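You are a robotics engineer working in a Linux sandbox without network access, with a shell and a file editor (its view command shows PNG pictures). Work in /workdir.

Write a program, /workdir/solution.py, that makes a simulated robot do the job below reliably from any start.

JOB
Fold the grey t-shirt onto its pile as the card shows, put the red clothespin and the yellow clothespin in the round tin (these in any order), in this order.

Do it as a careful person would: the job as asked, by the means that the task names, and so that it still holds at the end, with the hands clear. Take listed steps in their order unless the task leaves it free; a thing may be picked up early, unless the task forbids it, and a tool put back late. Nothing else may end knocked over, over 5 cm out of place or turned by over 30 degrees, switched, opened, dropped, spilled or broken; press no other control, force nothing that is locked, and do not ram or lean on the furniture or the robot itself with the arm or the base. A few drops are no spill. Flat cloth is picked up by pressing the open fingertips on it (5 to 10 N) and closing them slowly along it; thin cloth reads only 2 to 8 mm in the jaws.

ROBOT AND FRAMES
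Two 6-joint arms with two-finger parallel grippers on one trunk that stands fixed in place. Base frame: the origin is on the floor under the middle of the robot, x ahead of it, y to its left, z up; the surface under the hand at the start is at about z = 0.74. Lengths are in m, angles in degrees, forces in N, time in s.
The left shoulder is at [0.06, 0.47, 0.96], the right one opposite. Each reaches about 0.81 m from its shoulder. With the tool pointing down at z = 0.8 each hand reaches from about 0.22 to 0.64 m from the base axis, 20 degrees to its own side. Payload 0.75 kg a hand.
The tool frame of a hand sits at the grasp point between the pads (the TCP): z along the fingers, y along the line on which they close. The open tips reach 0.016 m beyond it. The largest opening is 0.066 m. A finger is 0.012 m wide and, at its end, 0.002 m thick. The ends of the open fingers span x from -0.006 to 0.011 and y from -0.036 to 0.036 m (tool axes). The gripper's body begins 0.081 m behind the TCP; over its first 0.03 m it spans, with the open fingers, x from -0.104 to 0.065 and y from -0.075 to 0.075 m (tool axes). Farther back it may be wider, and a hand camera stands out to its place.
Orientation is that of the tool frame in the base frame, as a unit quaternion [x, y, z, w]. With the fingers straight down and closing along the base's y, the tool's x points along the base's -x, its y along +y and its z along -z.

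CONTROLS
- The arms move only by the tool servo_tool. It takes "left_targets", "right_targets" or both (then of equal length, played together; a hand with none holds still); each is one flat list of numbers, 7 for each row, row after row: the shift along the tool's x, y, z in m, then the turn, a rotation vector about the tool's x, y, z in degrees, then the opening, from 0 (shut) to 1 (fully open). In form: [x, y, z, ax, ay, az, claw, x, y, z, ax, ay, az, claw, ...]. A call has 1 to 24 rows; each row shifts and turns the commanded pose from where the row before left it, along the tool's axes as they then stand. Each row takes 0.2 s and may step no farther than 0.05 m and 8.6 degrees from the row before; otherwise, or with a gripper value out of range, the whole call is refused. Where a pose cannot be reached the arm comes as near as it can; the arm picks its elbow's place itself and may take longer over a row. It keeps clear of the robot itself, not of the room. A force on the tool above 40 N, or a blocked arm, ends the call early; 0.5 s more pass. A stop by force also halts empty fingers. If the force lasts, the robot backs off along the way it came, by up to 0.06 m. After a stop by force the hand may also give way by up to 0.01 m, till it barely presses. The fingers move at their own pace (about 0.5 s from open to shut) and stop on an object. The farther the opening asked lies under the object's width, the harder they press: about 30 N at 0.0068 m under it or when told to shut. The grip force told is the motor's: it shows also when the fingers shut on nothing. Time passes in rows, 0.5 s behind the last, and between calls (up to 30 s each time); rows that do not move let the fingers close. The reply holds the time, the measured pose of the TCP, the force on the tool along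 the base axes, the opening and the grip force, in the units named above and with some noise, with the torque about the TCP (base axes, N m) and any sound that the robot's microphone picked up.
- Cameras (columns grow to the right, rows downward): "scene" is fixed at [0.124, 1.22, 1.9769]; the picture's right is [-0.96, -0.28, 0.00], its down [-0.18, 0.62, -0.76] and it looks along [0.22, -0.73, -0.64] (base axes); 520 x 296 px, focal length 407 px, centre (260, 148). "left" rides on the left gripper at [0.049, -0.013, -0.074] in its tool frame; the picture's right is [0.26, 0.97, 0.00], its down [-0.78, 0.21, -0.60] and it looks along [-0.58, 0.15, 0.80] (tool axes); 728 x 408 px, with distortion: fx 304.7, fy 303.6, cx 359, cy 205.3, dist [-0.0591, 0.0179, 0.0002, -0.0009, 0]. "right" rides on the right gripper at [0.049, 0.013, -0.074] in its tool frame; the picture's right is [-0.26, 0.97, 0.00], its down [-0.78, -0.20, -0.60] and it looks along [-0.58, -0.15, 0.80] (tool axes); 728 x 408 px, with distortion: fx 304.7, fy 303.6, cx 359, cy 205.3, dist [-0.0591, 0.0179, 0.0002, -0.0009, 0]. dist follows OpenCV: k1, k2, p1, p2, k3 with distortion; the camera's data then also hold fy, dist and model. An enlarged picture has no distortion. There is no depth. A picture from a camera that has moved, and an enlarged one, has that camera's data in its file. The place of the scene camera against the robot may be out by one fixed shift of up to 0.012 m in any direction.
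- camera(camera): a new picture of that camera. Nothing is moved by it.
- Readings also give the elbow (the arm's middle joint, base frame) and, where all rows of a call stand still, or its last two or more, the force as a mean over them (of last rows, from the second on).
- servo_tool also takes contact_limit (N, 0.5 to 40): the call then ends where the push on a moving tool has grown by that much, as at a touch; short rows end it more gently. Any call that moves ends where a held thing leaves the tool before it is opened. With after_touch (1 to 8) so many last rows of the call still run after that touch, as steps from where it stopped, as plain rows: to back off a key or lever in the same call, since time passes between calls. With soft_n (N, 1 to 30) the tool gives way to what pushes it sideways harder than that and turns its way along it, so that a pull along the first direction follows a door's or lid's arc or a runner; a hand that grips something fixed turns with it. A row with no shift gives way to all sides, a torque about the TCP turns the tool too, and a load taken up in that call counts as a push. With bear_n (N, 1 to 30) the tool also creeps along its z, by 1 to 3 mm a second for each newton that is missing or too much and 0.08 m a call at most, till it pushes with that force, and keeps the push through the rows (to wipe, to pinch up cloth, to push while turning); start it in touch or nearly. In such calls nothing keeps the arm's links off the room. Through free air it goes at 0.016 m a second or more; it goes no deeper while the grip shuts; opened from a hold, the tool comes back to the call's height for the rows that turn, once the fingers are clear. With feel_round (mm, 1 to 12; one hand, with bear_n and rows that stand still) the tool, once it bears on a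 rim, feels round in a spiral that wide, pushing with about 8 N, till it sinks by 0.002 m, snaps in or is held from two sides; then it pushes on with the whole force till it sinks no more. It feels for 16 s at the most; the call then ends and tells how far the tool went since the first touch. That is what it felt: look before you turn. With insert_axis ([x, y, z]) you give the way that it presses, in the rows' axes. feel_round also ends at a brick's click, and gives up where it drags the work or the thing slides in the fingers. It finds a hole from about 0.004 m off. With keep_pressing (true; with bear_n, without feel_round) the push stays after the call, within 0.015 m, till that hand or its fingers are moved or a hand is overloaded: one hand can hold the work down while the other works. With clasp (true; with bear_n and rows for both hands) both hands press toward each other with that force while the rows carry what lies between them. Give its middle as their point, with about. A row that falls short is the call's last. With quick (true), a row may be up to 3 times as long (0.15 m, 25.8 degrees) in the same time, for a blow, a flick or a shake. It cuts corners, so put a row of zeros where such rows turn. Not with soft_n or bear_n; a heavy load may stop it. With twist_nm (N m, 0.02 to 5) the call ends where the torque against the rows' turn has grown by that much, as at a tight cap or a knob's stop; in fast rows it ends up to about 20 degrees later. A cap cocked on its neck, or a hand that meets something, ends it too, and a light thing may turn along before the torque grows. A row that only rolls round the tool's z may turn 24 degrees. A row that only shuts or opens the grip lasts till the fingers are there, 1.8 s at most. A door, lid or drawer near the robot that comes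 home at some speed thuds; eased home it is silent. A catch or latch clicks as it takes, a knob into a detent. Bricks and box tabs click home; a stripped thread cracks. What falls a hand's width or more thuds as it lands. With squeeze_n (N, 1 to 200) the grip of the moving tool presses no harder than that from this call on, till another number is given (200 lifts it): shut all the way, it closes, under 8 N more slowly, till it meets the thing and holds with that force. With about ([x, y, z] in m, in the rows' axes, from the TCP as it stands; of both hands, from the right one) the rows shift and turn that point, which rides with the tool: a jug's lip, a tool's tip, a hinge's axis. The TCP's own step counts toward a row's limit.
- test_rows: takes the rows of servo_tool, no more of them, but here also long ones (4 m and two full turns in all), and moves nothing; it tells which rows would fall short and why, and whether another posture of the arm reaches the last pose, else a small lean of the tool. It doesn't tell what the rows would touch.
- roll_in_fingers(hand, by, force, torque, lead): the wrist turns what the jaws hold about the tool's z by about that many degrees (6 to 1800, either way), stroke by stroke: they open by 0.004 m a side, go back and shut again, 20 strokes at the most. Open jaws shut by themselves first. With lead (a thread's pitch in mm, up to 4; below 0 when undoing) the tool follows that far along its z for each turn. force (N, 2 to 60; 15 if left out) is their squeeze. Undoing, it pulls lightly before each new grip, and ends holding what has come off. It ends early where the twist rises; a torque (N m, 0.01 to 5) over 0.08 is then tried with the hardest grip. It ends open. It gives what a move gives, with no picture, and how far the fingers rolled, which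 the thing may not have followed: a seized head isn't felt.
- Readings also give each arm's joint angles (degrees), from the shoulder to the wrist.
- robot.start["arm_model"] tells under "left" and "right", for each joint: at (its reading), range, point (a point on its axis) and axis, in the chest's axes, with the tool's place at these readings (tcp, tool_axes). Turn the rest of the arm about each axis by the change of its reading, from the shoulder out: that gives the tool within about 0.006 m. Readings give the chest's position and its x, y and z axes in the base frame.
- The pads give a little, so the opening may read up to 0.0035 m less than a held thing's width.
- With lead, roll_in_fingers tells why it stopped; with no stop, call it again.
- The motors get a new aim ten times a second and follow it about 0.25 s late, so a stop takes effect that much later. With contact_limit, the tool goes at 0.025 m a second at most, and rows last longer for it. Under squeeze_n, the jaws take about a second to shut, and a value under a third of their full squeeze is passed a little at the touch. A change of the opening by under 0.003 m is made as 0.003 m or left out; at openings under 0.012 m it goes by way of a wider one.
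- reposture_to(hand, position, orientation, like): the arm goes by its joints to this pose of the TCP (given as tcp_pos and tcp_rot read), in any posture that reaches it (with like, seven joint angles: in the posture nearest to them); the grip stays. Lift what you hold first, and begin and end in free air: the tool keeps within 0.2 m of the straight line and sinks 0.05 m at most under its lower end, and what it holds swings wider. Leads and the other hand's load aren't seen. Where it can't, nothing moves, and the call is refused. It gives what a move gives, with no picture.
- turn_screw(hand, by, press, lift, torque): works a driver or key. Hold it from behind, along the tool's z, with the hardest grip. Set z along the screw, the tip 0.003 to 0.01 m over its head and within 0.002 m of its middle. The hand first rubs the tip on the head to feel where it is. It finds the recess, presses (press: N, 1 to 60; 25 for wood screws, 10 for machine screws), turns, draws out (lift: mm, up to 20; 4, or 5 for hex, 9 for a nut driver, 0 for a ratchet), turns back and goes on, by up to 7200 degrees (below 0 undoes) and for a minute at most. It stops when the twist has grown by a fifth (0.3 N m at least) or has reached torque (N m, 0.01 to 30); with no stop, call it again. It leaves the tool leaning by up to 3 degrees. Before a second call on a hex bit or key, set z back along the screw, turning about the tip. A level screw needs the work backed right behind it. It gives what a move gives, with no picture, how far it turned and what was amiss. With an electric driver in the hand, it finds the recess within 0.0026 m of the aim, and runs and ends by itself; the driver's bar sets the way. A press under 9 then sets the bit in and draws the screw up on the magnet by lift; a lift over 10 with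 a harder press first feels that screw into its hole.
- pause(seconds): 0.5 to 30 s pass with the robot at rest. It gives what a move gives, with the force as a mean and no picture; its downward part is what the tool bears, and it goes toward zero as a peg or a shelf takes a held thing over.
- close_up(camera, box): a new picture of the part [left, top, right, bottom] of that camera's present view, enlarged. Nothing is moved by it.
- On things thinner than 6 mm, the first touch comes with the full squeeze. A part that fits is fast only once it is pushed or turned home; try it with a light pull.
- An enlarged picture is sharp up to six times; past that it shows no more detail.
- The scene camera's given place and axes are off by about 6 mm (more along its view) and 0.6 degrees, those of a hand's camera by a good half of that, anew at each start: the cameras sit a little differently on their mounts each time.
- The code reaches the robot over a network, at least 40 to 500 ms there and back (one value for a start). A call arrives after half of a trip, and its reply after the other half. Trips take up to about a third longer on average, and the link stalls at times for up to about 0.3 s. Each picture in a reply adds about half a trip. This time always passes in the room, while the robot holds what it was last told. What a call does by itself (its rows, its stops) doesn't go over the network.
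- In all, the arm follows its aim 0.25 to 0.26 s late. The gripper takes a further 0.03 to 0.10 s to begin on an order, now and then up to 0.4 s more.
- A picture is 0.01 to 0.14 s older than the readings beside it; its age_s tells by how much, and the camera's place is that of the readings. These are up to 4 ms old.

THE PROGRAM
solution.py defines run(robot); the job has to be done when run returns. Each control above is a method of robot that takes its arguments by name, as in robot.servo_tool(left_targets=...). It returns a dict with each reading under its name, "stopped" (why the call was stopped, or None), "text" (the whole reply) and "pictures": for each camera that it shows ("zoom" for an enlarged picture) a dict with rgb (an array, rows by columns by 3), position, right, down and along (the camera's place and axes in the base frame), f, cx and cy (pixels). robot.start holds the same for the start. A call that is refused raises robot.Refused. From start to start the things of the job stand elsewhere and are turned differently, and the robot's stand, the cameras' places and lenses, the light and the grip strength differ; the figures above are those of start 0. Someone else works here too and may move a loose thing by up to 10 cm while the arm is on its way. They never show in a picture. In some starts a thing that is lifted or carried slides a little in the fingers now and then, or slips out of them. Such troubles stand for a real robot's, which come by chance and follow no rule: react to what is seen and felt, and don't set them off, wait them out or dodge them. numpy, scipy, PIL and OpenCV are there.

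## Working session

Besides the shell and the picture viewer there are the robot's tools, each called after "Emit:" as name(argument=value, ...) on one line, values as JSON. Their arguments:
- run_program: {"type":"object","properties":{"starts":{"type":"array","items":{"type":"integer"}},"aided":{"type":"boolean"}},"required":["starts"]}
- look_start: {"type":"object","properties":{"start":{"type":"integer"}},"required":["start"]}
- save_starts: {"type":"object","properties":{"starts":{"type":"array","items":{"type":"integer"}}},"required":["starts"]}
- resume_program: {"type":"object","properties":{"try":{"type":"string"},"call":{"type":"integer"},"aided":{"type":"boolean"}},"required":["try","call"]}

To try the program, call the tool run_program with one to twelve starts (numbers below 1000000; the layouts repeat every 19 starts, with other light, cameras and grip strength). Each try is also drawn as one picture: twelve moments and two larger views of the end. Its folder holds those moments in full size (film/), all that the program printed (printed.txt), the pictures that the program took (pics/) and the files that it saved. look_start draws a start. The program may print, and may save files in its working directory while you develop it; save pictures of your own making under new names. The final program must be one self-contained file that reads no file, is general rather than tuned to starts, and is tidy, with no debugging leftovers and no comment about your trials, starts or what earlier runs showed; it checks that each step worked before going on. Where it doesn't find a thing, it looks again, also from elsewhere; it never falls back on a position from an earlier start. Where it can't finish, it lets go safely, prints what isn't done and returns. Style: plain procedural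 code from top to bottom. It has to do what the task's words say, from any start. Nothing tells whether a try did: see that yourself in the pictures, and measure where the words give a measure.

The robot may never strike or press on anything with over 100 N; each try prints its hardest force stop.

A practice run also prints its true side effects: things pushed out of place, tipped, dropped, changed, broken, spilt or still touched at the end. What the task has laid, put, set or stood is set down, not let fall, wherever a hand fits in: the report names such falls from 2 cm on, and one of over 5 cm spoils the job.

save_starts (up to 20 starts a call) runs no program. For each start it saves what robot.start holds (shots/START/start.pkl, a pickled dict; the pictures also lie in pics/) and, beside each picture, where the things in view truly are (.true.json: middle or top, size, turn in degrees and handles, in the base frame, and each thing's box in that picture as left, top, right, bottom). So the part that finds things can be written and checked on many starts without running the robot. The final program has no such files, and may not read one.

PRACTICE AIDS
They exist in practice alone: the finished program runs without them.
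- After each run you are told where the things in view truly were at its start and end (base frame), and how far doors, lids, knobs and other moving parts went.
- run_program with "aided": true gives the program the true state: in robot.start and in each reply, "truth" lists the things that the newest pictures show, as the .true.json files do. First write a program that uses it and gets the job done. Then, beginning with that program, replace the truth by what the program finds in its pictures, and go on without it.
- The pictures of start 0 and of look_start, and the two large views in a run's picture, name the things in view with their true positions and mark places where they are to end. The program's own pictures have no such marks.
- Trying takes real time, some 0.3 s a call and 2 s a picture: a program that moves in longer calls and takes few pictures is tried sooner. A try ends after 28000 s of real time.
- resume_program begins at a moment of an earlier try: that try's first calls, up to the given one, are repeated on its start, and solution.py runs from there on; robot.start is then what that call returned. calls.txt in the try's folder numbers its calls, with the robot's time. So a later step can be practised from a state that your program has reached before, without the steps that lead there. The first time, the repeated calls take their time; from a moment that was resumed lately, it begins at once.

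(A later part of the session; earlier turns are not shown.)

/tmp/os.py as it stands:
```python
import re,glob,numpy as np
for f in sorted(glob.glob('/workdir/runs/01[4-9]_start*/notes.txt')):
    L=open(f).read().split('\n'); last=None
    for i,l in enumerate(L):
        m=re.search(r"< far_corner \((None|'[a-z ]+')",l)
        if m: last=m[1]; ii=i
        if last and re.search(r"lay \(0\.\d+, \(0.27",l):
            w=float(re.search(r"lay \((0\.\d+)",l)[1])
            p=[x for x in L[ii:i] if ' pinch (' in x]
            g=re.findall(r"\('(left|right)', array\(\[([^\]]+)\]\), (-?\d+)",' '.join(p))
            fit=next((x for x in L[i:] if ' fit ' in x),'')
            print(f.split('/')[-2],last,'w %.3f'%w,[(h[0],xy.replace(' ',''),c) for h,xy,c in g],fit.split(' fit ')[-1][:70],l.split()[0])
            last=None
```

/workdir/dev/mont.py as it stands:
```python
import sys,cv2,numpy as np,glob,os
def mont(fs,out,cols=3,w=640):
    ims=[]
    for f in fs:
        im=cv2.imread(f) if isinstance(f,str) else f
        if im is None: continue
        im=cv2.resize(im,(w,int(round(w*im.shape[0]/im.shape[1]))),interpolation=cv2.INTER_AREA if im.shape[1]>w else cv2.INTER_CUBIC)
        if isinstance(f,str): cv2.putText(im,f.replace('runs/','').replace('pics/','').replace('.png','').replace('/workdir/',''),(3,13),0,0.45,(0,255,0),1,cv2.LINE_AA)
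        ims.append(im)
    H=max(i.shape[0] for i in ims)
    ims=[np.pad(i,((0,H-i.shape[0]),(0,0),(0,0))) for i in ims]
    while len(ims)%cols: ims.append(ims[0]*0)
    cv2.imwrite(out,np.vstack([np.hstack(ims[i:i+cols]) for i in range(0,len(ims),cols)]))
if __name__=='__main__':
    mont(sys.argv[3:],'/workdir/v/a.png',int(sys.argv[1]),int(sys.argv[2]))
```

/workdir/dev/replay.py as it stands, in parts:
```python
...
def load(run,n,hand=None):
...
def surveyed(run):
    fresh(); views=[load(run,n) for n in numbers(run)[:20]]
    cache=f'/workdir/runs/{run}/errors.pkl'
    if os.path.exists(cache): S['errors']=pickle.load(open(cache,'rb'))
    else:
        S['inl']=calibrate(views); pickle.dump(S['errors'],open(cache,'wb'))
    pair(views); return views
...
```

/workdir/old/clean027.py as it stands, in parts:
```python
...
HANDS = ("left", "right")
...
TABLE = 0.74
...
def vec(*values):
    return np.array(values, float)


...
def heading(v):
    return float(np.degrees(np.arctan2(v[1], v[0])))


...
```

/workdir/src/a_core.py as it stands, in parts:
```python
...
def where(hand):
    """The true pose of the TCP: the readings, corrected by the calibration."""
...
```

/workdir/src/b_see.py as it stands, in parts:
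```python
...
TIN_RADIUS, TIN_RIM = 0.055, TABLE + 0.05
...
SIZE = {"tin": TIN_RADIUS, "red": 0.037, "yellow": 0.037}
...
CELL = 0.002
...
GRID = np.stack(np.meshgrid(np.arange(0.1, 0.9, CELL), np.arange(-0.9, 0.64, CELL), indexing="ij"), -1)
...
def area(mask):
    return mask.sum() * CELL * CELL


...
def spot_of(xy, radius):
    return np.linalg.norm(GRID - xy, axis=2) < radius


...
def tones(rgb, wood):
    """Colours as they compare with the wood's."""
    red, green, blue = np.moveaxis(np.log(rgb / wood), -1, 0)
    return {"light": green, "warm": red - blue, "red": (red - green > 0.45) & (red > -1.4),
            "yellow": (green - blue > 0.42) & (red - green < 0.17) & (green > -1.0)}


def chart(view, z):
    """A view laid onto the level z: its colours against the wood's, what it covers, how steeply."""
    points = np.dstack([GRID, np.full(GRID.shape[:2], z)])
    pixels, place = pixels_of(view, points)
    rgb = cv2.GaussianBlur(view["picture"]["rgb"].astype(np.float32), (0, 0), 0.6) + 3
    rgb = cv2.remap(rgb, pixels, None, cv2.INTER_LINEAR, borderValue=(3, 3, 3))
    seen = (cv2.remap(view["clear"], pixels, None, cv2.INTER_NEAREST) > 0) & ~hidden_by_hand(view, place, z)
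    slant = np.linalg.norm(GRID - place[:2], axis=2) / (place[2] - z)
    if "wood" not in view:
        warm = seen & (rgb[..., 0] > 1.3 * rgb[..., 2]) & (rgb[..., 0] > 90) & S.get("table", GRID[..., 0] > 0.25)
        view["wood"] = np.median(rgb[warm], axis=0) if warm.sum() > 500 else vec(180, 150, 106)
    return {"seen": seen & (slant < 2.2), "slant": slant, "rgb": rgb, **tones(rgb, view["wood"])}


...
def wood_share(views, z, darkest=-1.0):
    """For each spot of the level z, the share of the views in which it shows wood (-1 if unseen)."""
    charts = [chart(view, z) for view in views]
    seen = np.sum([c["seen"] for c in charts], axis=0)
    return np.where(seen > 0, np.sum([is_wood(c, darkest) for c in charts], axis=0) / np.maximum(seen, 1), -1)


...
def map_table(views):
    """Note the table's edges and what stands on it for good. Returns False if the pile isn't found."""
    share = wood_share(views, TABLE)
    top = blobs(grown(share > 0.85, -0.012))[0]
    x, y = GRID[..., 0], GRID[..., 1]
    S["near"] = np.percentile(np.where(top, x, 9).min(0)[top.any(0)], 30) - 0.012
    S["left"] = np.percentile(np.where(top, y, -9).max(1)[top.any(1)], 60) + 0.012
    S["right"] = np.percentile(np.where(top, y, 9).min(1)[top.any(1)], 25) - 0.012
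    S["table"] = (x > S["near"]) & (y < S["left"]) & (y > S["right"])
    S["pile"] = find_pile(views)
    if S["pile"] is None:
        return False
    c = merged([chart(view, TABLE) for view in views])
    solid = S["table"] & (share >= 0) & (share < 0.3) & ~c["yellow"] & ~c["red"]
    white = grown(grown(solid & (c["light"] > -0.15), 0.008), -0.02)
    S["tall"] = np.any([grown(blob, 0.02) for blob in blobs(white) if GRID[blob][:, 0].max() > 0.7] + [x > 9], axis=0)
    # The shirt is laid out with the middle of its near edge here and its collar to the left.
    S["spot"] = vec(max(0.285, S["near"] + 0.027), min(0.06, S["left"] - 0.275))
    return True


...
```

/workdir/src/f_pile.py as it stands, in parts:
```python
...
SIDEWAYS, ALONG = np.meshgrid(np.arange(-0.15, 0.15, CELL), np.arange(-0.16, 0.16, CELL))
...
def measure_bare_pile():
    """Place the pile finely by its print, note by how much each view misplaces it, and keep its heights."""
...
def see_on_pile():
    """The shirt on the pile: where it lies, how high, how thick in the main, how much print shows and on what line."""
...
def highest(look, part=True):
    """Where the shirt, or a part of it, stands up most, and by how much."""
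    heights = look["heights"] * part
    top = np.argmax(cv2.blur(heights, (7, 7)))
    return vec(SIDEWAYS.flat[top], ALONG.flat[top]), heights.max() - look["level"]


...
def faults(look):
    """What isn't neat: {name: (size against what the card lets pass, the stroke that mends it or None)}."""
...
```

Emit:
run_program(starts=[52], aided=true)

```text
start 52: the program ran to its end; ended at 20 s after 126 calls; force stops 0; side effects: none; picture: runs/028_start52/film.png
truly, at the start (base frame, m): grey t-shirt middle [0.493, -0.238, 0.766], its own corners (two of the hem, then the upper outer ends) [[0.441, -0.265, 0.746], [0.463, -0.217, 0.742], [0.506, -0.27, 0.741], [0.479, -0.092, 0.747]], the middle of its top edge [0.53, -0.196, 0.742], 20% lying open; red clothespin middle [0.515, -0.043, 0.745], turned -165.0 degrees; tin top [0.666, 0.17, 0.744], turned -109.0 degrees; yellow clothespin middle [0.482, 0.117, 0.745], turned 2.0 degrees; round tin middle [0.666, 0.17, 0.765], turned -109.0 degrees
truly, at the end (base frame, m): grey t-shirt middle [0.493, -0.238, 0.766], its own corners (two of the hem, then the upper outer ends) [[0.441, -0.265, 0.746], [0.463, -0.217, 0.742], [0.506, -0.27, 0.741], [0.479, -0.092, 0.747]], the middle of its top edge [0.53, -0.196, 0.742], 20% lying open; red clothespin middle [0.515, -0.043, 0.745], turned -165.0 degrees; tin top [0.666, 0.17, 0.744], turned -109.0 degrees; yellow clothespin middle [0.482, 0.117, 0.745], turned 2.0 degrees; round tin middle [0.666, 0.17, 0.765], turned -109.0 degrees; folded grey t-shirt middle [0.464, -0.576, 0.771], turned -84.0 degrees; folded grey t-shirt middle [0.465, -0.569, 0.75], turned -87.0 degrees
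s: [71.7, 58.8, 0.0, 51.8, -28.3, 64.9, -94.8]
left_elbow: [0.1498, 0.197, 1.065]
left hand out of reach, approached as far as the arm can: row 1 (row 1: the arm would meet the robot's body; short by 0.006 m and 0.0 degrees)
right_tcp_pos: [0.3089, -0.4166, 1.0446]
right_tcp_rot: [-0.005, 1.0, 0.014, 0.018]
right_force: [5.5, 1.4, 2.0]
right_wrist_torque: [-0.14, 0.1, -0.01]
right_opening: 0.0659
right_grasp_force: 0.1
right_joint angles: [11.2, -21.3, 0.0, 114.5, 1.2, 84.4, 10.5]
right_elbow: [0.0079, -0.4801, 1.261]
left joints allow a turn about the tool's z of: [80.0, -270.0]
chest position: [-0.0, -0.0001, 0.9599]
chest axes: [[1.0, 0.0, 0.0], [0.0, 1.0, 0.0], [0.0, 0.0, 1.0]]
  call 3 rows None | t: 11.5 [ 0.334 -0.05   0.87 ] [0.5, -2.4, -5.4]
  call 3 rows None | t: 12.7 [0.388 0.051 0.893] [7.9, -14.3, -0.7]
TEXT 0 every row is in reach
lean 0 az 0 y 0.1 ['0c', '0c', '0c', '0c', '0c']
lean 0 az 0 y 0.0 ['0c', '0c', '0c', '0c', '0c']
lean 0 az 0 y -0.07 ['0c', '0c', '--', '--', '--']
lean 0 az 180 y 0.1 ['0c', '0c', '0c', '0c', '0c']
lean 0 az 180 y 0.0 ['0c', '0c', '0c', '0c', '0c']
lean 0 az 180 y -0.07 ['0c', '0c', '--', '--', '--']
lean 12 az 0 y 0.1 ['0 ', '0c', '0c', '0c', '0c']
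lean 12 az 0 y 0.0 ['0 ', '0c', '0c', '0c', '0c']
lean 12 az 0 y -0.07 ['0 ', '0c', '0c', '--', '--']
lean 12 az -40 y 0.1 ['0 ', '0c', '0c', '0c', '0c']
lean 12 az -40 y 0.0 ['0 ', '0c', '0c', '0c', '0c']
lean 12 az -40 y -0.07 ['0 ', '0c', '0c', '0c', '0c']
TEXT 1 left hand would fall short: row 2 (row 2: the arm would meet the robot's body; short by 0.012 m and 0.0 degrees; no clear posture reaches the last pose from here; it does with the tool turned by [-9.0, 12.0, -3.0] degrees about the base axes)
lean 12 az 180 y 0.1 ['1 ', '1c', '0c', '0c', '0c']
lean 12 az 180 y 0.0 ['1 ', '1c', '0c', '0c', '0c']
lean 12 az 180 y -0.07 ['1 ', '1c', '0c', '--', '--']
lean 24 az 0 y 0.1 ['1 ', '0 ', '0c', '0c', '0c']
lean 24 az 0 y 0.0 ['1 ', '0 ', '0c', '0c', '0c']
lean 24 az 0 y -0.07 ['1 ', '0 ', '0c', '0c', '--']
lean 24 az -40 y 0.1 ['1 ', '0c', '0c', '0c', '0c']
lean 24 az -40 y 0.0 ['1 ', '0c', '0c', '0c', '0c']
lean 24 az -40 y -0.07 ['1 ', '0c', '0c', '0c', '0c']
lean 36 az 0 y 0.1 ['1 ', '0 ', '0 ', '0c', '0c']
lean 36 az 0 y 0.0 ['1 ', '0 ', '0 ', '0c', '0c']
lean 36 az 0 y -0.07 ['1 ', '0 ', '0 ', '0c', '0c']
lean 36 az -40 y 0.1 ['--', '--', '--', '--', '--']
lean 36 az -40 y 0.0 ['1 ', '0 ', '0c', '0c', '0c']
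lean 36 az -40 y -0.07 ['1 ', '0 ', '0c', '0c', '0c']
```

```bash
cd /workdir && python - <<'E'
def sub(f,a,b,n=1):
    s=open(f).read(); assert s.count(a)==n,(f,a,s.count(a)); open(f,'w').write(s.replace(a,b))
sub('src/b_see.py','''def chart(view, z):
    """A view laid onto the level z: its colours against the wood's, what it covers, how steeply."""
    points''','''def laid_onto(view, z):
    """A view laid onto the level z: its colours, what it covers, and how steeply."""
    points''')
sub('src/b_see.py','''    slant = np.linalg.norm(GRID - place[:2], axis=2) / (place[2] - z)
    if "wood" not in view:
        warm = seen & (rgb[..., 0] > 1.3 * rgb[..., 2]) & (rgb[..., 0] > 90) & S.get("table", GRID[..., 0] > 0.25)
        view["wood"] = np.median(rgb[warm], axis=0) if warm.sum() > 500 else vec(180, 150, 106)
    return {"seen": seen & (slant < 2.2), "slant": slant, "rgb": rgb, **tones(rgb, view["wood"])}
''','''    return rgb, seen, np.linalg.norm(GRID - place[:2], axis=2) / (place[2] - z)


def learn_wood(views):
    """Note the wood's colour for each camera, as their casts differ: most of the table is bare."""
    x, y = GRID[..., 0], GRID[..., 1]
    middle = (x > 0.28) & (x < 0.7) & (y > -0.5) & (y < 0.2)
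    for hand in HANDS:
        laid = [laid_onto(view, TABLE) for view in views if view["hand"] == hand]
        S["wood", hand] = np.median(np.vstack([rgb[seen & middle] for rgb, seen, _ in laid]), axis=0)


def chart(view, z):
    """A view laid onto the level z, with its colours set against those of the wood in that view."""
    rgb, seen, slant = laid_onto(view, z)
    if "wood" not in view:
        usual = S["wood", view["hand"]]
        c = tones(rgb, usual)
        bare = seen & (c["warm"] > -0.27) & (c["light"] > -0.6) & S.get("table", GRID[..., 0] > 0.25)
        view["wood"] = np.median(rgb[bare], axis=0) if bare.sum() > 500 else usual
    return {"seen": seen & (slant < 2.2), "slant": slant, **tones(rgb, view["wood"])}
''')
sub('src/b_see.py','''    """Note the table's edges and what stands on it for good. Returns False if the pile isn't found."""
''','''    """Note the table's edges and what stands on it for good. Returns False if the pile isn't found."""
    learn_wood(views)
''')
E
grep -n '"rgb"\]' src/*.py | grep -v picture
cat > /tmp/s.py <<'E'
import sys
exec(open('/workdir/dev/replay.py').read())
old={}; exec(open('/workdir/old/clean027.py').read(),old)
def whole(ns,views):
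    S=ns['S']
    for v in views: v.pop('wood',None)
    if not ns['map_table'](views): return 'NO PILE'
    found={n:ns['find_thing'](views[4:],n) for n in SIZE}
    S['things']={n:p for n,p in found.items() if p is not None}
    heap=ns['find_shirt'](views[-4:])
    return np.r_[S['near'],S['left'],max(S['right'],-0.89),S['pile']['middle'],heading(S['pile']['collar'])/1000,area(S['tall']),[x for n in SIZE for x in (found[n][0] if found[n] else (9,9))],area(heap['mask']) if heap else 9]
runs=sorted(os.path.basename(d) for d in glob.glob('/workdir/runs/02[67]_start*'))[int(sys.argv[1])::2]
for r in runs:
    views=surveyed(r); old['S'].clear(); old['S'].update(S)
    a=whole(old,views); b=whole(globals(),views)
    print(r,'maxdiff %.4f'%np.abs(a-b).max() if not isinstance(a,str) else a, b.round(3) if isinstance(a,str) or np.abs(a-b).max()>0.003 else '', a.round(3) if not isinstance(a,str) and np.abs(a-b).max()>0.003 else '',flush=True)
E
(OMP_NUM_THREADS=1 python /tmp/s.py 0 > /tmp/s0.txt 2>&1 &  OMP_NUM_THREADS=1 python /tmp/s.py 1 > /tmp/s1.txt 2>&1; wait); cat /tmp/s0.txt /tmp/s1.txt
```

```text
026_start22 maxdiff 0.0001  
026_start26 maxdiff 0.0002  
026_start30 maxdiff 0.0009  
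026_start36 maxdiff 0.0000  
026_start43 maxdiff 0.0000  
026_start54 maxdiff 0.0006  
027_start39 maxdiff 0.0001  
027_start42 NO PILE [ 0.22   0.246 -0.89   0.395 -0.712  0.004  0.09   0.521  0.015  0.346
  0.11   0.413 -0.117  0.037] 
027_start45 maxdiff 0.0002  
027_start48 maxdiff 0.0027  
027_start51 maxdiff 0.0007  
027_start53 maxdiff 0.0001  
026_start23 maxdiff 0.0000  
026_start29 maxdiff 0.0005  
026_start31 maxdiff 0.0001  
026_start38 maxdiff 0.0022  
026_start46 maxdiff 0.0033 [ 0.198  0.394 -0.89   0.392 -0.559  0.     0.135  0.556  0.171  0.348
  0.106  0.29   0.028  0.034] [ 0.198  0.394 -0.89   0.392 -0.559  0.     0.132  0.556  0.171  0.348
  0.106  0.29   0.028  0.034]
026_start56 maxdiff 0.0000  
027_start40 maxdiff 0.0001  
027_start44 maxdiff 0.0001  
027_start47 maxdiff 0.0000  
027_start49 maxdiff 0.0002  
027_start52 maxdiff 0.0000  
027_start55 maxdiff 0.0003  
```

```bash
cd /workdir && python dev/mont.py 4 460 $(for k in 39 40 44 45 47 48 49 51 52 53 55; do ls runs/027_start$k/pics/*zoom.png | tail -2 | head -1; done)
```

```text
(no output)
```

View /workdir/v/a.png

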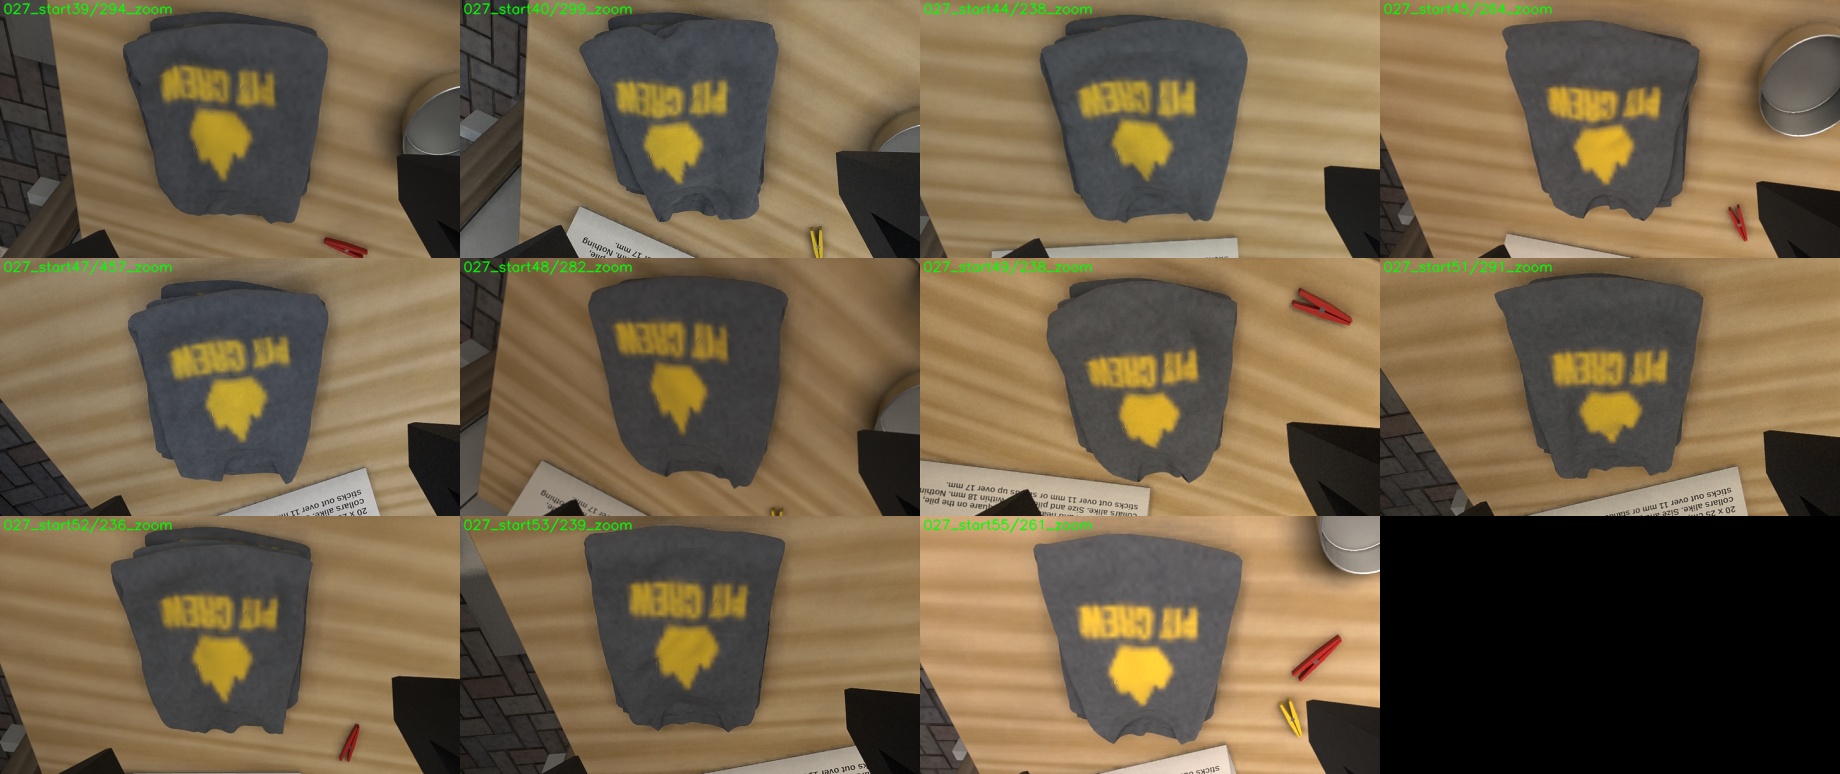

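```bash
cd /workdir && cat > dev/measure.py <<'E'
# stereo measure of the last look at the pile in runs of the clean file: measure.py 027
import sys
exec(open('/workdir/dev/replay.py').read())
tiles=[]
for d in sorted(glob.glob(f'/workdir/runs/{sys.argv[1]}_start*'),key=lambda d:int(d.split('start')[-1])):
    r=os.path.basename(d); zs=[int(os.path.basename(f)[:3]) for f in sorted(glob.glob(d+'/pics/*zoom.png'))]
    if len(zs)<6: continue
    map_table(surveyed(r))
    pile_views=lambda:[load(r,n) for n in zs[:3]]
    measure_bare_pile()
    pile_views=lambda:[load(r,n) for n in zs[-3:]]
    look=see_on_pile(); f=faults(look); m=look['mask']
    def edges(m):
        mid=lambda a,lo,hi:(a>lo)&(a<hi)
        L=np.where(m,SIDEWAYS,-1).max(1)[mid(ALONG[:,0],-.09,.09)]; R=np.where(m,SIDEWAYS,1).min(1)[mid(ALONG[:,0],-.09,.09)]
        F=np.where(m,ALONG,-1).max(0)[mid(SIDEWAYS[0],-.075,.075)]; N=np.where(m,ALONG,1).min(0)[mid(SIDEWAYS[0],-.075,.075)]
        return np.array([np.median(L),-np.median(R),np.percentile(F,70),-np.median(N)])
    e=edges(m)-(0.1075,0.1075,0.122,0.122)
    print(r,'looks',len(zs)//3,'past pile L,R,far,near mm',(1000*e).round().astype(int),'size',((e[0]+e[1]+.215)*1000).round(),((e[2]+e[3]+.244)*1000).round(),'level %.0f'%(1000*look['level']),'bump %.0f'%(1000*highest(look)[1]),'worst',[(k if isinstance(k,str) else k[0],round(float(v[0]),2)) for k,v in sorted(f.items(),key=lambda kv:-kv[1][0])[:2]],flush=True)
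    im=cv2.applyColorMap(((look['heights']-look['level']+0.02)/0.04*255).clip(0,255).astype(np.uint8),cv2.COLORMAP_JET)*m[...,None]
    im=cv2.resize(im.astype(np.uint8)[::-1,::-1],None,fx=2,fy=2,interpolation=0).copy()
    cv2.rectangle(im,(150-108,160-122),(150+107,160+122),(255,255,255),1); cv2.putText(im,r[4:],(4,14),0,0.5,(255,255,255)); tiles.append(im)
while len(tiles)%6: tiles.append(tiles[0]*0)
cv2.imwrite('/workdir/v/a.png',np.vstack([np.hstack(tiles[i:i+6]) for i in range(0,len(tiles),6)]))
E
cat > /tmp/u.py <<'E'
exec(open('/workdir/dev/replay.py').read())
steps = np.arange(-36, 37) * CELL
radius = np.hypot(*np.meshgrid(steps, steps))
def mean_over(image, inner, outer):
    ring = ((radius >= inner) & (radius <= outer)).astype(np.float32)
    return cv2.filter2D(image.astype(np.float32), -1, ring / ring.sum())
def tin_score(views,dark):
    share = wood_share(views, TIN_RIM, darkest=dark)
    metal, wood = (share >= 0) & (share < 0.4), np.where(share < 0, 0.5, share > 0.4)
    score=(mean_over(metal, 0, 0.04) + mean_over(metal, 0.04, TIN_RADIUS - 0.002)+ mean_over(wood, TIN_RADIUS + 0.002, 0.07))* (S["table"] & ~S["tall"] & ~S["pile"]["mask"]); i=np.unravel_index(score.argmax(),score.shape)
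    return GRID[i],score.max(),(score*~spot_of(GRID[i],0.07)).max()
for d in sorted(glob.glob('/workdir/runs/02[67]_start*')):
    r=os.path.basename(d); views=surveyed(r); map_table(views)
    zs=[int(os.path.basename(f)[:3]) for f in sorted(glob.glob(d+'/pics/*zoom.png'))]
    if not zs or r.endswith('30'): continue
    hs=[int(os.path.basename(f)[:3]) for f in sorted(glob.glob(d+'/pics/*t.png'))]
    ns=[n for n in hs if n>zs[-1]]
    if r.endswith('52'): ns=ns[:-14]
    out=[]
    for what in (views[4:],[load(r,ns[-4])],[load(r,ns[-1])]):
        out.append(' '.join('%.2f/%.2f'%tin_score(what,dark)[1:] for dark in (-0.55,-0.4)))
    print(r,*out,sep=' | ',flush=True)
E
(OMP_NUM_THREADS=1 python dev/measure.py 027 > /tmp/s0.txt 2>&1 &  OMP_NUM_THREADS=1 python /tmp/u.py > /tmp/s1.txt 2>&1; wait); cat /tmp/s0.txt /tmp/s1.txt
```

```text
027_start39 looks 10 past pile L,R,far,near mm [ 1 -6  8 -4] size 210.0 248.0 level 30 bump 12 worst [('bump', 0.63), ('print', 0.61)]
027_start40 looks 13 past pile L,R,far,near mm [ -1 -18   2   0] size 196.0 246.0 level 32 bump 6 worst [('short', 1.0), ('short', 0.6)]
027_start44 looks 9 past pile L,R,far,near mm [ 1 -6 16 12] size 210.0 272.0 level 28 bump 8 worst [('print', 0.68), ('long', 0.5)]
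027_start45 looks 8 past pile L,R,far,near mm [-13 -14   4  16] size 188.0 264.0 level 30 bump 10 worst [('long', 0.8), ('print', 0.72)]
027_start47 looks 22 past pile L,R,far,near mm [-13   8  12  10] size 210.0 266.0 level 26 bump 10 worst [('short', 0.9), ('long', 0.7)]
027_start48 looks 10 past pile L,R,far,near mm [ 7 -6 -4 10] size 216.0 250.0 level 26 bump 6 worst [('long', 0.6), ('print', 0.6)]
027_start49 looks 9 past pile L,R,far,near mm [ -7 -10  18  10] size 198.0 272.0 level 28 bump 10 worst [('short', 0.83), ('short', 0.63)]
027_start51 looks 9 past pile L,R,far,near mm [ -5 -11  16  16] size 199.0 276.0 level 28 bump 10 worst [('short', 0.7), ('long', 0.6)]
027_start52 looks 9 past pile L,R,far,near mm [-9 -4 16  2] size 202.0 262.0 level 28 bump 12 worst [('bump', 0.63), ('print', 0.51)]
027_start53 looks 9 past pile L,R,far,near mm [-9 -6  4 22] size 200.0 270.0 level 28 bump 6 worst [('long', 1.1), ('long', 1.0)]
027_start55 looks 9 past pile L,R,far,near mm [-15 -12   4  22] size 188.0 270.0 level 28 bump 8 worst [('long', 1.0), ('long', 1.0)]
026_start22 | 2.99/2.49 3.00/2.47 | 2.66/1.48 2.65/1.48 | 2.91/2.39 2.84/2.38
026_start23 | 3.00/2.46 3.00/2.40 | 2.91/2.29 2.88/2.39 | 2.78/1.92 2.74/1.93
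026_start26 | 2.97/2.49 2.85/2.46 | 2.96/2.38 2.88/2.33 | 2.92/2.49 2.84/2.46
026_start29 | 2.99/2.46 3.00/2.44 | 2.87/2.40 2.81/2.38 | 2.79/2.45 2.85/2.44
026_start31 | 3.00/2.42 3.00/2.35 | 2.89/2.40 2.86/2.40 | 2.83/2.39 2.81/2.39
026_start36 | 3.00/2.46 3.00/2.46 | 2.93/2.39 2.86/2.46 | 2.85/1.78 2.84/1.79
026_start38 | 3.00/2.30 2.99/2.28 | 2.90/2.00 2.84/2.07 | 2.88/2.02 2.84/2.06
026_start43 | 3.00/2.40 3.00/2.40 | 2.64/2.44 2.65/2.44 | 2.74/2.45 2.75/2.45
026_start46 | 2.97/2.47 2.95/2.46 | 2.75/1.94 2.75/1.98 | 2.73/2.03 2.75/2.03
026_start54 | 3.00/2.46 3.00/2.44 | 2.86/2.15 2.86/2.18 | 2.76/2.20 2.79/2.21
026_start56 | 2.96/2.52 2.94/2.51 | 2.87/2.22 2.82/2.22 | 2.75/2.24 2.72/2.25
027_start39 | 3.00/2.47 2.99/2.43 | 2.90/2.28 2.90/2.28 | 2.87/2.29 2.88/2.29
027_start40 | 3.00/2.43 3.00/2.44 | 2.91/2.31 2.92/2.31 | 2.84/1.91 2.87/1.92
027_start44 | 2.99/2.48 3.00/2.48 | 2.91/2.44 2.91/2.44 | 2.86/2.45 2.86/2.45
027_start45 | 3.00/2.48 2.87/2.43 | 2.92/2.33 2.88/2.36 | 2.87/2.44 2.86/2.45
027_start47 | 3.00/2.49 3.00/2.48 | 2.91/1.68 2.84/1.86 | 2.82/1.78 2.82/1.83
027_start48 | 2.98/2.46 3.00/2.45 | 2.85/2.29 2.78/2.36 | 2.88/2.45 2.86/2.45
027_start49 | 3.00/2.47 3.00/2.44 | 2.84/1.99 2.82/2.00 | 2.81/1.99 2.77/2.01
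027_start51 | 3.00/2.47 2.99/2.44 | 2.88/2.04 2.87/2.07 | 2.81/2.08 2.81/2.10
027_start52 | 2.98/2.48 2.96/2.46 | 2.88/1.97 2.85/1.98 | 2.50/2.03 2.73/2.04
027_start53 | 3.00/2.50 2.99/2.50 | 2.85/2.35 2.81/2.33 | 2.72/2.42 2.70/2.37
027_start55 | 3.00/2.44 3.00/2.46 | 2.92/2.36 2.87/2.47 | 2.87/1.94 2.83/1.93
```

View /workdir/v/a.png

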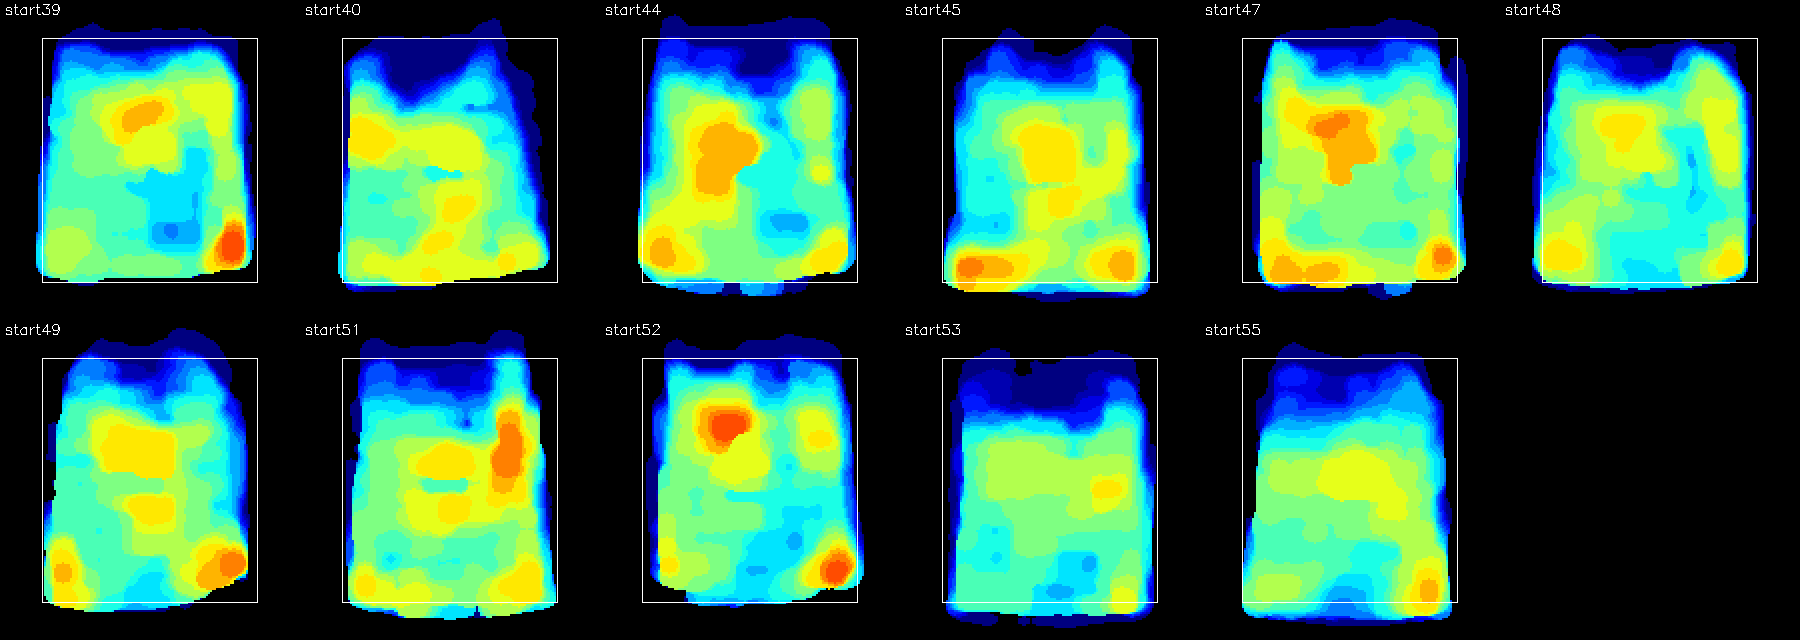

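```bash
cd /workdir && cat /tmp/tr.py; python /tmp/tr.py 026 2>&1 | tail -30; grep -h "box_of L 0.2" runs/026_*/notes.txt | cut -c1-80
```

```text
import sys,glob,os,re,ast; sys.path.insert(0,'/workdir/dev')
from wipes import *
def piles(k):
    T={}
    for f in glob.glob(f'/workdir/shots/{int(k)%19}/pics/*.true.json')+glob.glob(f'/workdir/runs/*_start{k}/log.pkl'):
        if f.endswith('json'): L=[json.load(open(f))['things']]
        else: L=[e[2].get('truth') or [] for e in pickle.load(open(f,'rb'))]
        for ts in L:
            for t in ts:
                if t['name'].startswith('folded'): T[round(t['centre'][2],2)]=t
    return T
run=sys.argv[1]
for k in sys.argv[2].split(','):
    P=piles(k); top=P[max(P)]
    if k==sys.argv[2].split(',')[0]: print(P)
    n=len(numbers(run,k))-1; V=loadz(run,k,n)
    t=[t for t in S.get('truth',[]) if t['name']=='grey t-shirt'][0]
    u=toward(top['yaw']+90 if 'yaw' in top else top['turn']+90); c=vec(*top['centre'][:2])
    f=lambda p:np.round(1000*vec((vec(*p[:2])-c)@across(u),(vec(*p[:2])-c)@u)).astype(int)
    look=see_on_pile.__globals__
    globals()['pile_views']=lambda:V
    txt=open(f'/workdir/runs/{run}_start{k}/notes.txt').read(); box=re.findall(r'box_of (L.*)',txt)[-1]
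    print(k,'mid',f(t['centre']),'corn',*[f(p) for p in t['corners']],'neck',f(t['neck']),'hem',*[f(p) for p in t['own_corners'][:2]],'top %.3f'%t['top_z'],'mine',f(S['pile']['middle']),round(wrap(heading(S['pile']['collar'])-heading(u))),box)
Traceback (most recent call last):
  File "/tmp/tr.py", line 13, in <module>
    for k in sys.argv[2].split(','):
             ~~~~~~~~^^^
IndexError: list index out of range
#77 t=128 real=291 < box_of L 0.224 W 0.220 F 0.74
#144 t=318 real=2259 < box_of L 0.253 W 0.206 F 0.93
#80 t=143 real=312 < box_of L 0.219 W 0.231 F 0.74
#240 t=545 real=3338 < box_of L 0.251 W 0.210 F 0.92
#107 t=231 real=469 < box_of L 0.218 W 0.222 F 0.74
#175 t=441 real=2297 < box_of L 0.238 W 0.209 F 0.92
#80 t=130 real=309 < box_of L 0.221 W 0.230 F 0.71
#146 t=305 real=2080 < box_of L 0.248 W 0.214 F 0.92
#68 t=127 real=285 < box_of L 0.220 W 0.238 F 0.75
#257 t=684 real=4447 < box_of L 0.260 W 0.211 F 0.93
#72 t=124 real=276 < box_of L 0.209 W 0.225 F 0.73
#157 t=392 real=2741 < box_of L 0.246 W 0.221 F 0.90
#89 t=160 real=341 < box_of L 0.220 W 0.231 F 0.74
#154 t=364 real=2269 < box_of L 0.250 W 0.216 F 0.93
#66 t=110 real=237 < box_of L 0.204 W 0.223 F 0.74
#129 t=307 real=2265 < box_of L 0.250 W 0.213 F 0.93
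#81 t=155 real=350 < box_of L 0.237 W 0.219 F 0.70
#261 t=598 real=3625 < box_of L 0.245 W 0.208 F 0.93
#92 t=195 real=402 < box_of L 0.227 W 0.215 F 0.73
#178 t=438 real=2491 < box_of L 0.250 W 0.215 F 0.93
#66 t=112 real=261 < box_of L 0.222 W 0.212 F 0.75
#132 t=319 real=2325 < box_of L 0.249 W 0.220 F 0.93
#66 t=100 real=247 < box_of L 0.218 W 0.223 F 0.76
#132 t=293 real=2229 < box_of L 0.248 W 0.222 F 0.91
```

```bash
cd /workdir && cp v/a.png v/m027.png; sed -i 's/    if len(zs)<6: continue/    zs=[n for n in zs if json.load(open(d+"\/pics\/%03d_zoom.json"%n))["position"][1]<0.5]\n    if len(zs)<6: continue/' dev/measure.py; timeout 500 python dev/measure.py 026 2>&1 | cut -c1-170
```

```text
Traceback (most recent call last):
  File "/workdir/dev/measure.py", line 11, in <module>
    measure_bare_pile()
    ~~~~~~~~~~~~~~~~~^^
  File "<string>", line 1360, in measure_bare_pile
  File "<string>", line 480, in chart
  File "<string>", line 462, in laid_onto
  File "<string>", line 301, in pixels_of
  File "<string>", line 292, in camera_pose
  File "<string>", line 102, in pose_of
  File "<string>", line 93, in chain
TypeError: 'NoneType' object is not subscriptable
```

```bash
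cd /workdir && python /tmp/tr.py 026 22,23,26,29,31,36,38,43,46,54,56 2>&1 | cut -c1-900; sed -i 's/\["position"\]\[1\]<0.5/["position"][2]<1.6/' dev/measure.py; timeout 500 python dev/measure.py 026 2>&1 | cut -c1-170
```

```text
{0.77: {'name': 'folded grey t-shirt', 'centre': [0.432, -0.616, 0.771], 'size': [0.215, 0.244, 0.021], 'yaw': -65.0, 'tilt': 0, 'foot_top_z': [0.761, 0.781]}, 0.75: {'name': 'folded grey t-shirt', 'centre': [0.429, -0.613, 0.75], 'size': [0.215, 0.244, 0.021], 'yaw': -68.0, 'tilt': 0, 'foot_top_z': [0.738, 0.762]}}
22 mid [ -3 -26] corn [-108 -126] [-83 106] [ 89 121] [  98 -135] neck [ 10 120] hem [22 42] [-41  45] top 0.816 mine [0 4] -1 L 0.253 W 0.206 F 0.93
23 mid [ 3 -4] corn [-105  -90] [-78 101] [ 82 134] [  98 -111] neck [  1 117] hem [92 90] [-37  83] top 0.830 mine [-4 -9] -1 L 0.251 W 0.210 F 0.92
26 mid [  3 -23] corn [-104 -121] [-73 102] [ 84 115] [  96 -133] neck [ 30 110] hem [21 77] [-39  79] top 0.814 mine [ 5 -3] 1 L 0.238 W 0.209 F 0.92
29 mid [ 14 -25] corn [-105 -104] [-43 118] [ 88 124] [ 101 -143] neck [ 31 112] hem [39 57] [-12  80] top 0.818 mine [-4  2] 0 L 0.248 W 0.214 F 0.92
31 mid [ 19 -32] corn [ -98 -120] [-54 100] [ 87 111] [ 105 -147] neck [ 34 102] hem [71 62] [-31  68] top 0.819 mine [-1 -9] -1 L 0.246 W 0.221 F 0.90
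36 mid [  6 -34] corn [-109 -125] [-64 106] [101  97] [  94 -155] neck [ 25 103] hem [62 41] [-36  68] top 0.822 mine [-2 -6] 2 L 0.250 W 0.216 F 0.93
38 mid [  9 -35] corn [-77 104] [ 89 109] [ 110 -138] [ -95 -138] neck [  7 112] hem [88 59] [-19  50] top 0.820 mine [-1 -1] 0 L 0.250 W 0.213 F 0.93
43 mid [  4 -31] corn [-76 105] [ 76 112] [ 106 -131] [ -98 -133] neck [  6 107] hem [20 66] [-55  59] top 0.818 mine [1 2] -1 L 0.245 W 0.208 F 0.93
46 mid [  5 -19] corn [-112 -106] [-63 122] [ 89 123] [  99 -138] neck [ 16 124] hem [52 58] [-16  81] top 0.816 mine [-3  0] -2 L 0.250 W 0.215 F 0.93
54 mid [ -2 -28] corn [-113 -124] [-58 114] [ 77 111] [  99 -130] neck [  3 103] hem [18 61] [-22  54] top 0.820 mine [0 1] 0 L 0.249 W 0.220 F 0.93
56 mid [ -2 -19] corn [-81 123] [106 110] [  86 -143] [-119 -107] neck [ 28 113] hem [51 60] [-62  88] top 0.820 mine [11 13] 2 L 0.248 W 0.222 F 0.91
Traceback (most recent call last):
  File "/workdir/dev/measure.py", line 11, in <module>
    measure_bare_pile()
    ~~~~~~~~~~~~~~~~~^^
  File "<string>", line 1360, in measure_bare_pile
  File "<string>", line 480, in chart
  File "<string>", line 462, in laid_onto
  File "<string>", line 301, in pixels_of
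  File "<string>", line 292, in camera_pose
  File "<string>", line 102, in pose_of
  File "<string>", line 93, in chain
TypeError: 'NoneType' object is not subscriptable
```

```bash
cd /workdir && cat dev/dbg.py | head -40; sed -n 222,240p runs/027_start52/calls.txt | tr '\n' ';'; cat > /tmp/j.py <<'E'
import pickle,glob,numpy as np,os
for f in sorted(glob.glob('/workdir/runs/0*_start*/log.pkl')):
    try: L=pickle.load(open(f,'rb'))
    except Exception as e: continue
    last={}; shut={}
    for i,e in enumerate(L):
        r=e[2]
        if not isinstance(r,dict): continue
        for n,(j,p) in last.items():
            for h in('left','right'):
                if h+'_tcp_pos' in r and r[h+'_opening']<0.025 and np.linalg.norm(np.array(r[h+'_tcp_pos'])[:2]-p[:2])<0.075 and r[h+'_tcp_pos'][2]<0.82: shut[n]=True
        if e[0] not in('camera','close_up'): continue
        for t in r.get('truth') or []:
            n=t['name']
            if n in('red clothespin','yellow clothespin','round tin','mug') or n.startswith('folded') :
                p=np.array(t['centre']); n=n+('%.2f'%p[2] if n.startswith('folded') else '')
                if n in last and np.linalg.norm(p-last[n][1])>0.02 and not shut.get(n): print(f.split('/')[-2],n,last[n][0],i,last[n][1],p,round(float(np.linalg.norm(p-last[n][1])),3))
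                last[n]=(i,p); shut[n]=False
E
timeout 500 python /tmp/j.py
```

```text
# ---- development only
import os, pickle, time, json
_call = call
LOG = []
T0 = time.time()
def call(name, **arguments):
    t = time.time()
    reply = _call(name, **arguments)
    LOG.append((name, arguments, {k: v for k, v in reply.items() if k != "pictures"}, time.time() - t))
    if reply.get("truth"): S["truth"] = reply["truth"]
    if reply.get("stopped") or "out of reach" in reply.get("text", ""):
        note("STOP", name, reply.get("stopped"), reply["text"][:160].replace("\n", " "), reply["text"][-200:].replace("\n", " "))
    return reply
def note(*a):
    with np.printoptions(precision=4, suppress=True, linewidth=200), open("notes.txt", "a") as f:
        print(f"#{len(LOG)} t={S['reply']['t']:.0f} real={time.time()-T0:.0f}", *a, file=f)
def keep(name, obj):
    pickle.dump(obj, open(f"{len(LOG):03d}_{name}.pkl", "wb"))
def startno():
    import re
    return int(re.search(r"start(\d+)", os.getcwd()).group(1))
def thing(name, truth=None):
    for t in truth or S["truth"]:
        if t["name"] == name: return t
def dump():
    pickle.dump(LOG, open("log.pkl", "wb"))
222 459.5 s servo_tool;223 462.1 s servo_tool;224 462.1 s camera;225 464.6 s servo_tool;226 467.4 s servo_tool;227 467.4 s camera;228 469.9 s servo_tool;229 470.0 s camera;230 472.4 s servo_tool;231 472.5 s camera;232 477.1 s servo_tool;233 478.2 s servo_tool;234 480.4 s servo_tool;235 482.4 s servo_tool;236 483.2 s servo_tool;237 488.4 s servo_tool;238 491.1 s servo_tool;239 491.2 s camera;240 493.6 s servo_tool;007_start2 red clothespin 31 38 [0.245 0.158 0.745] [0.22  0.076 0.745] 0.086
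007_start2 red clothespin 135 140 [0.22  0.076 0.745] [0.22  0.037 0.745] 0.039
007_start2 red clothespin 142 149 [0.22  0.037 0.745] [0.419 0.072 0.745] 0.202
007_start4 yellow clothespin 120 124 [ 0.478 -0.072  0.745] [ 0.46  -0.045  0.745] 0.032
007_start4 yellow clothespin 141 146 [0.649 0.161 1.201] [0.234 0.156 0.756] 0.609
007_start4 yellow clothespin 147 153 [0.234 0.156 0.756] [0.358 0.157 0.745] 0.124
018_start11 folded grey t-shirt0.77 151 298 [ 0.492 -0.518  0.771] [ 0.519 -0.522  0.771] 0.027
018_start16 folded grey t-shirt0.77 149 237 [ 0.545 -0.471  0.771] [ 0.574 -0.481  0.771] 0.031
018_start7 folded grey t-shirt0.77 180 308 [ 0.452 -0.61   0.771] [ 0.477 -0.612  0.771] 0.025
018_start9 folded grey t-shirt0.77 162 321 [ 0.493 -0.536  0.771] [ 0.528 -0.536  0.771] 0.035
```

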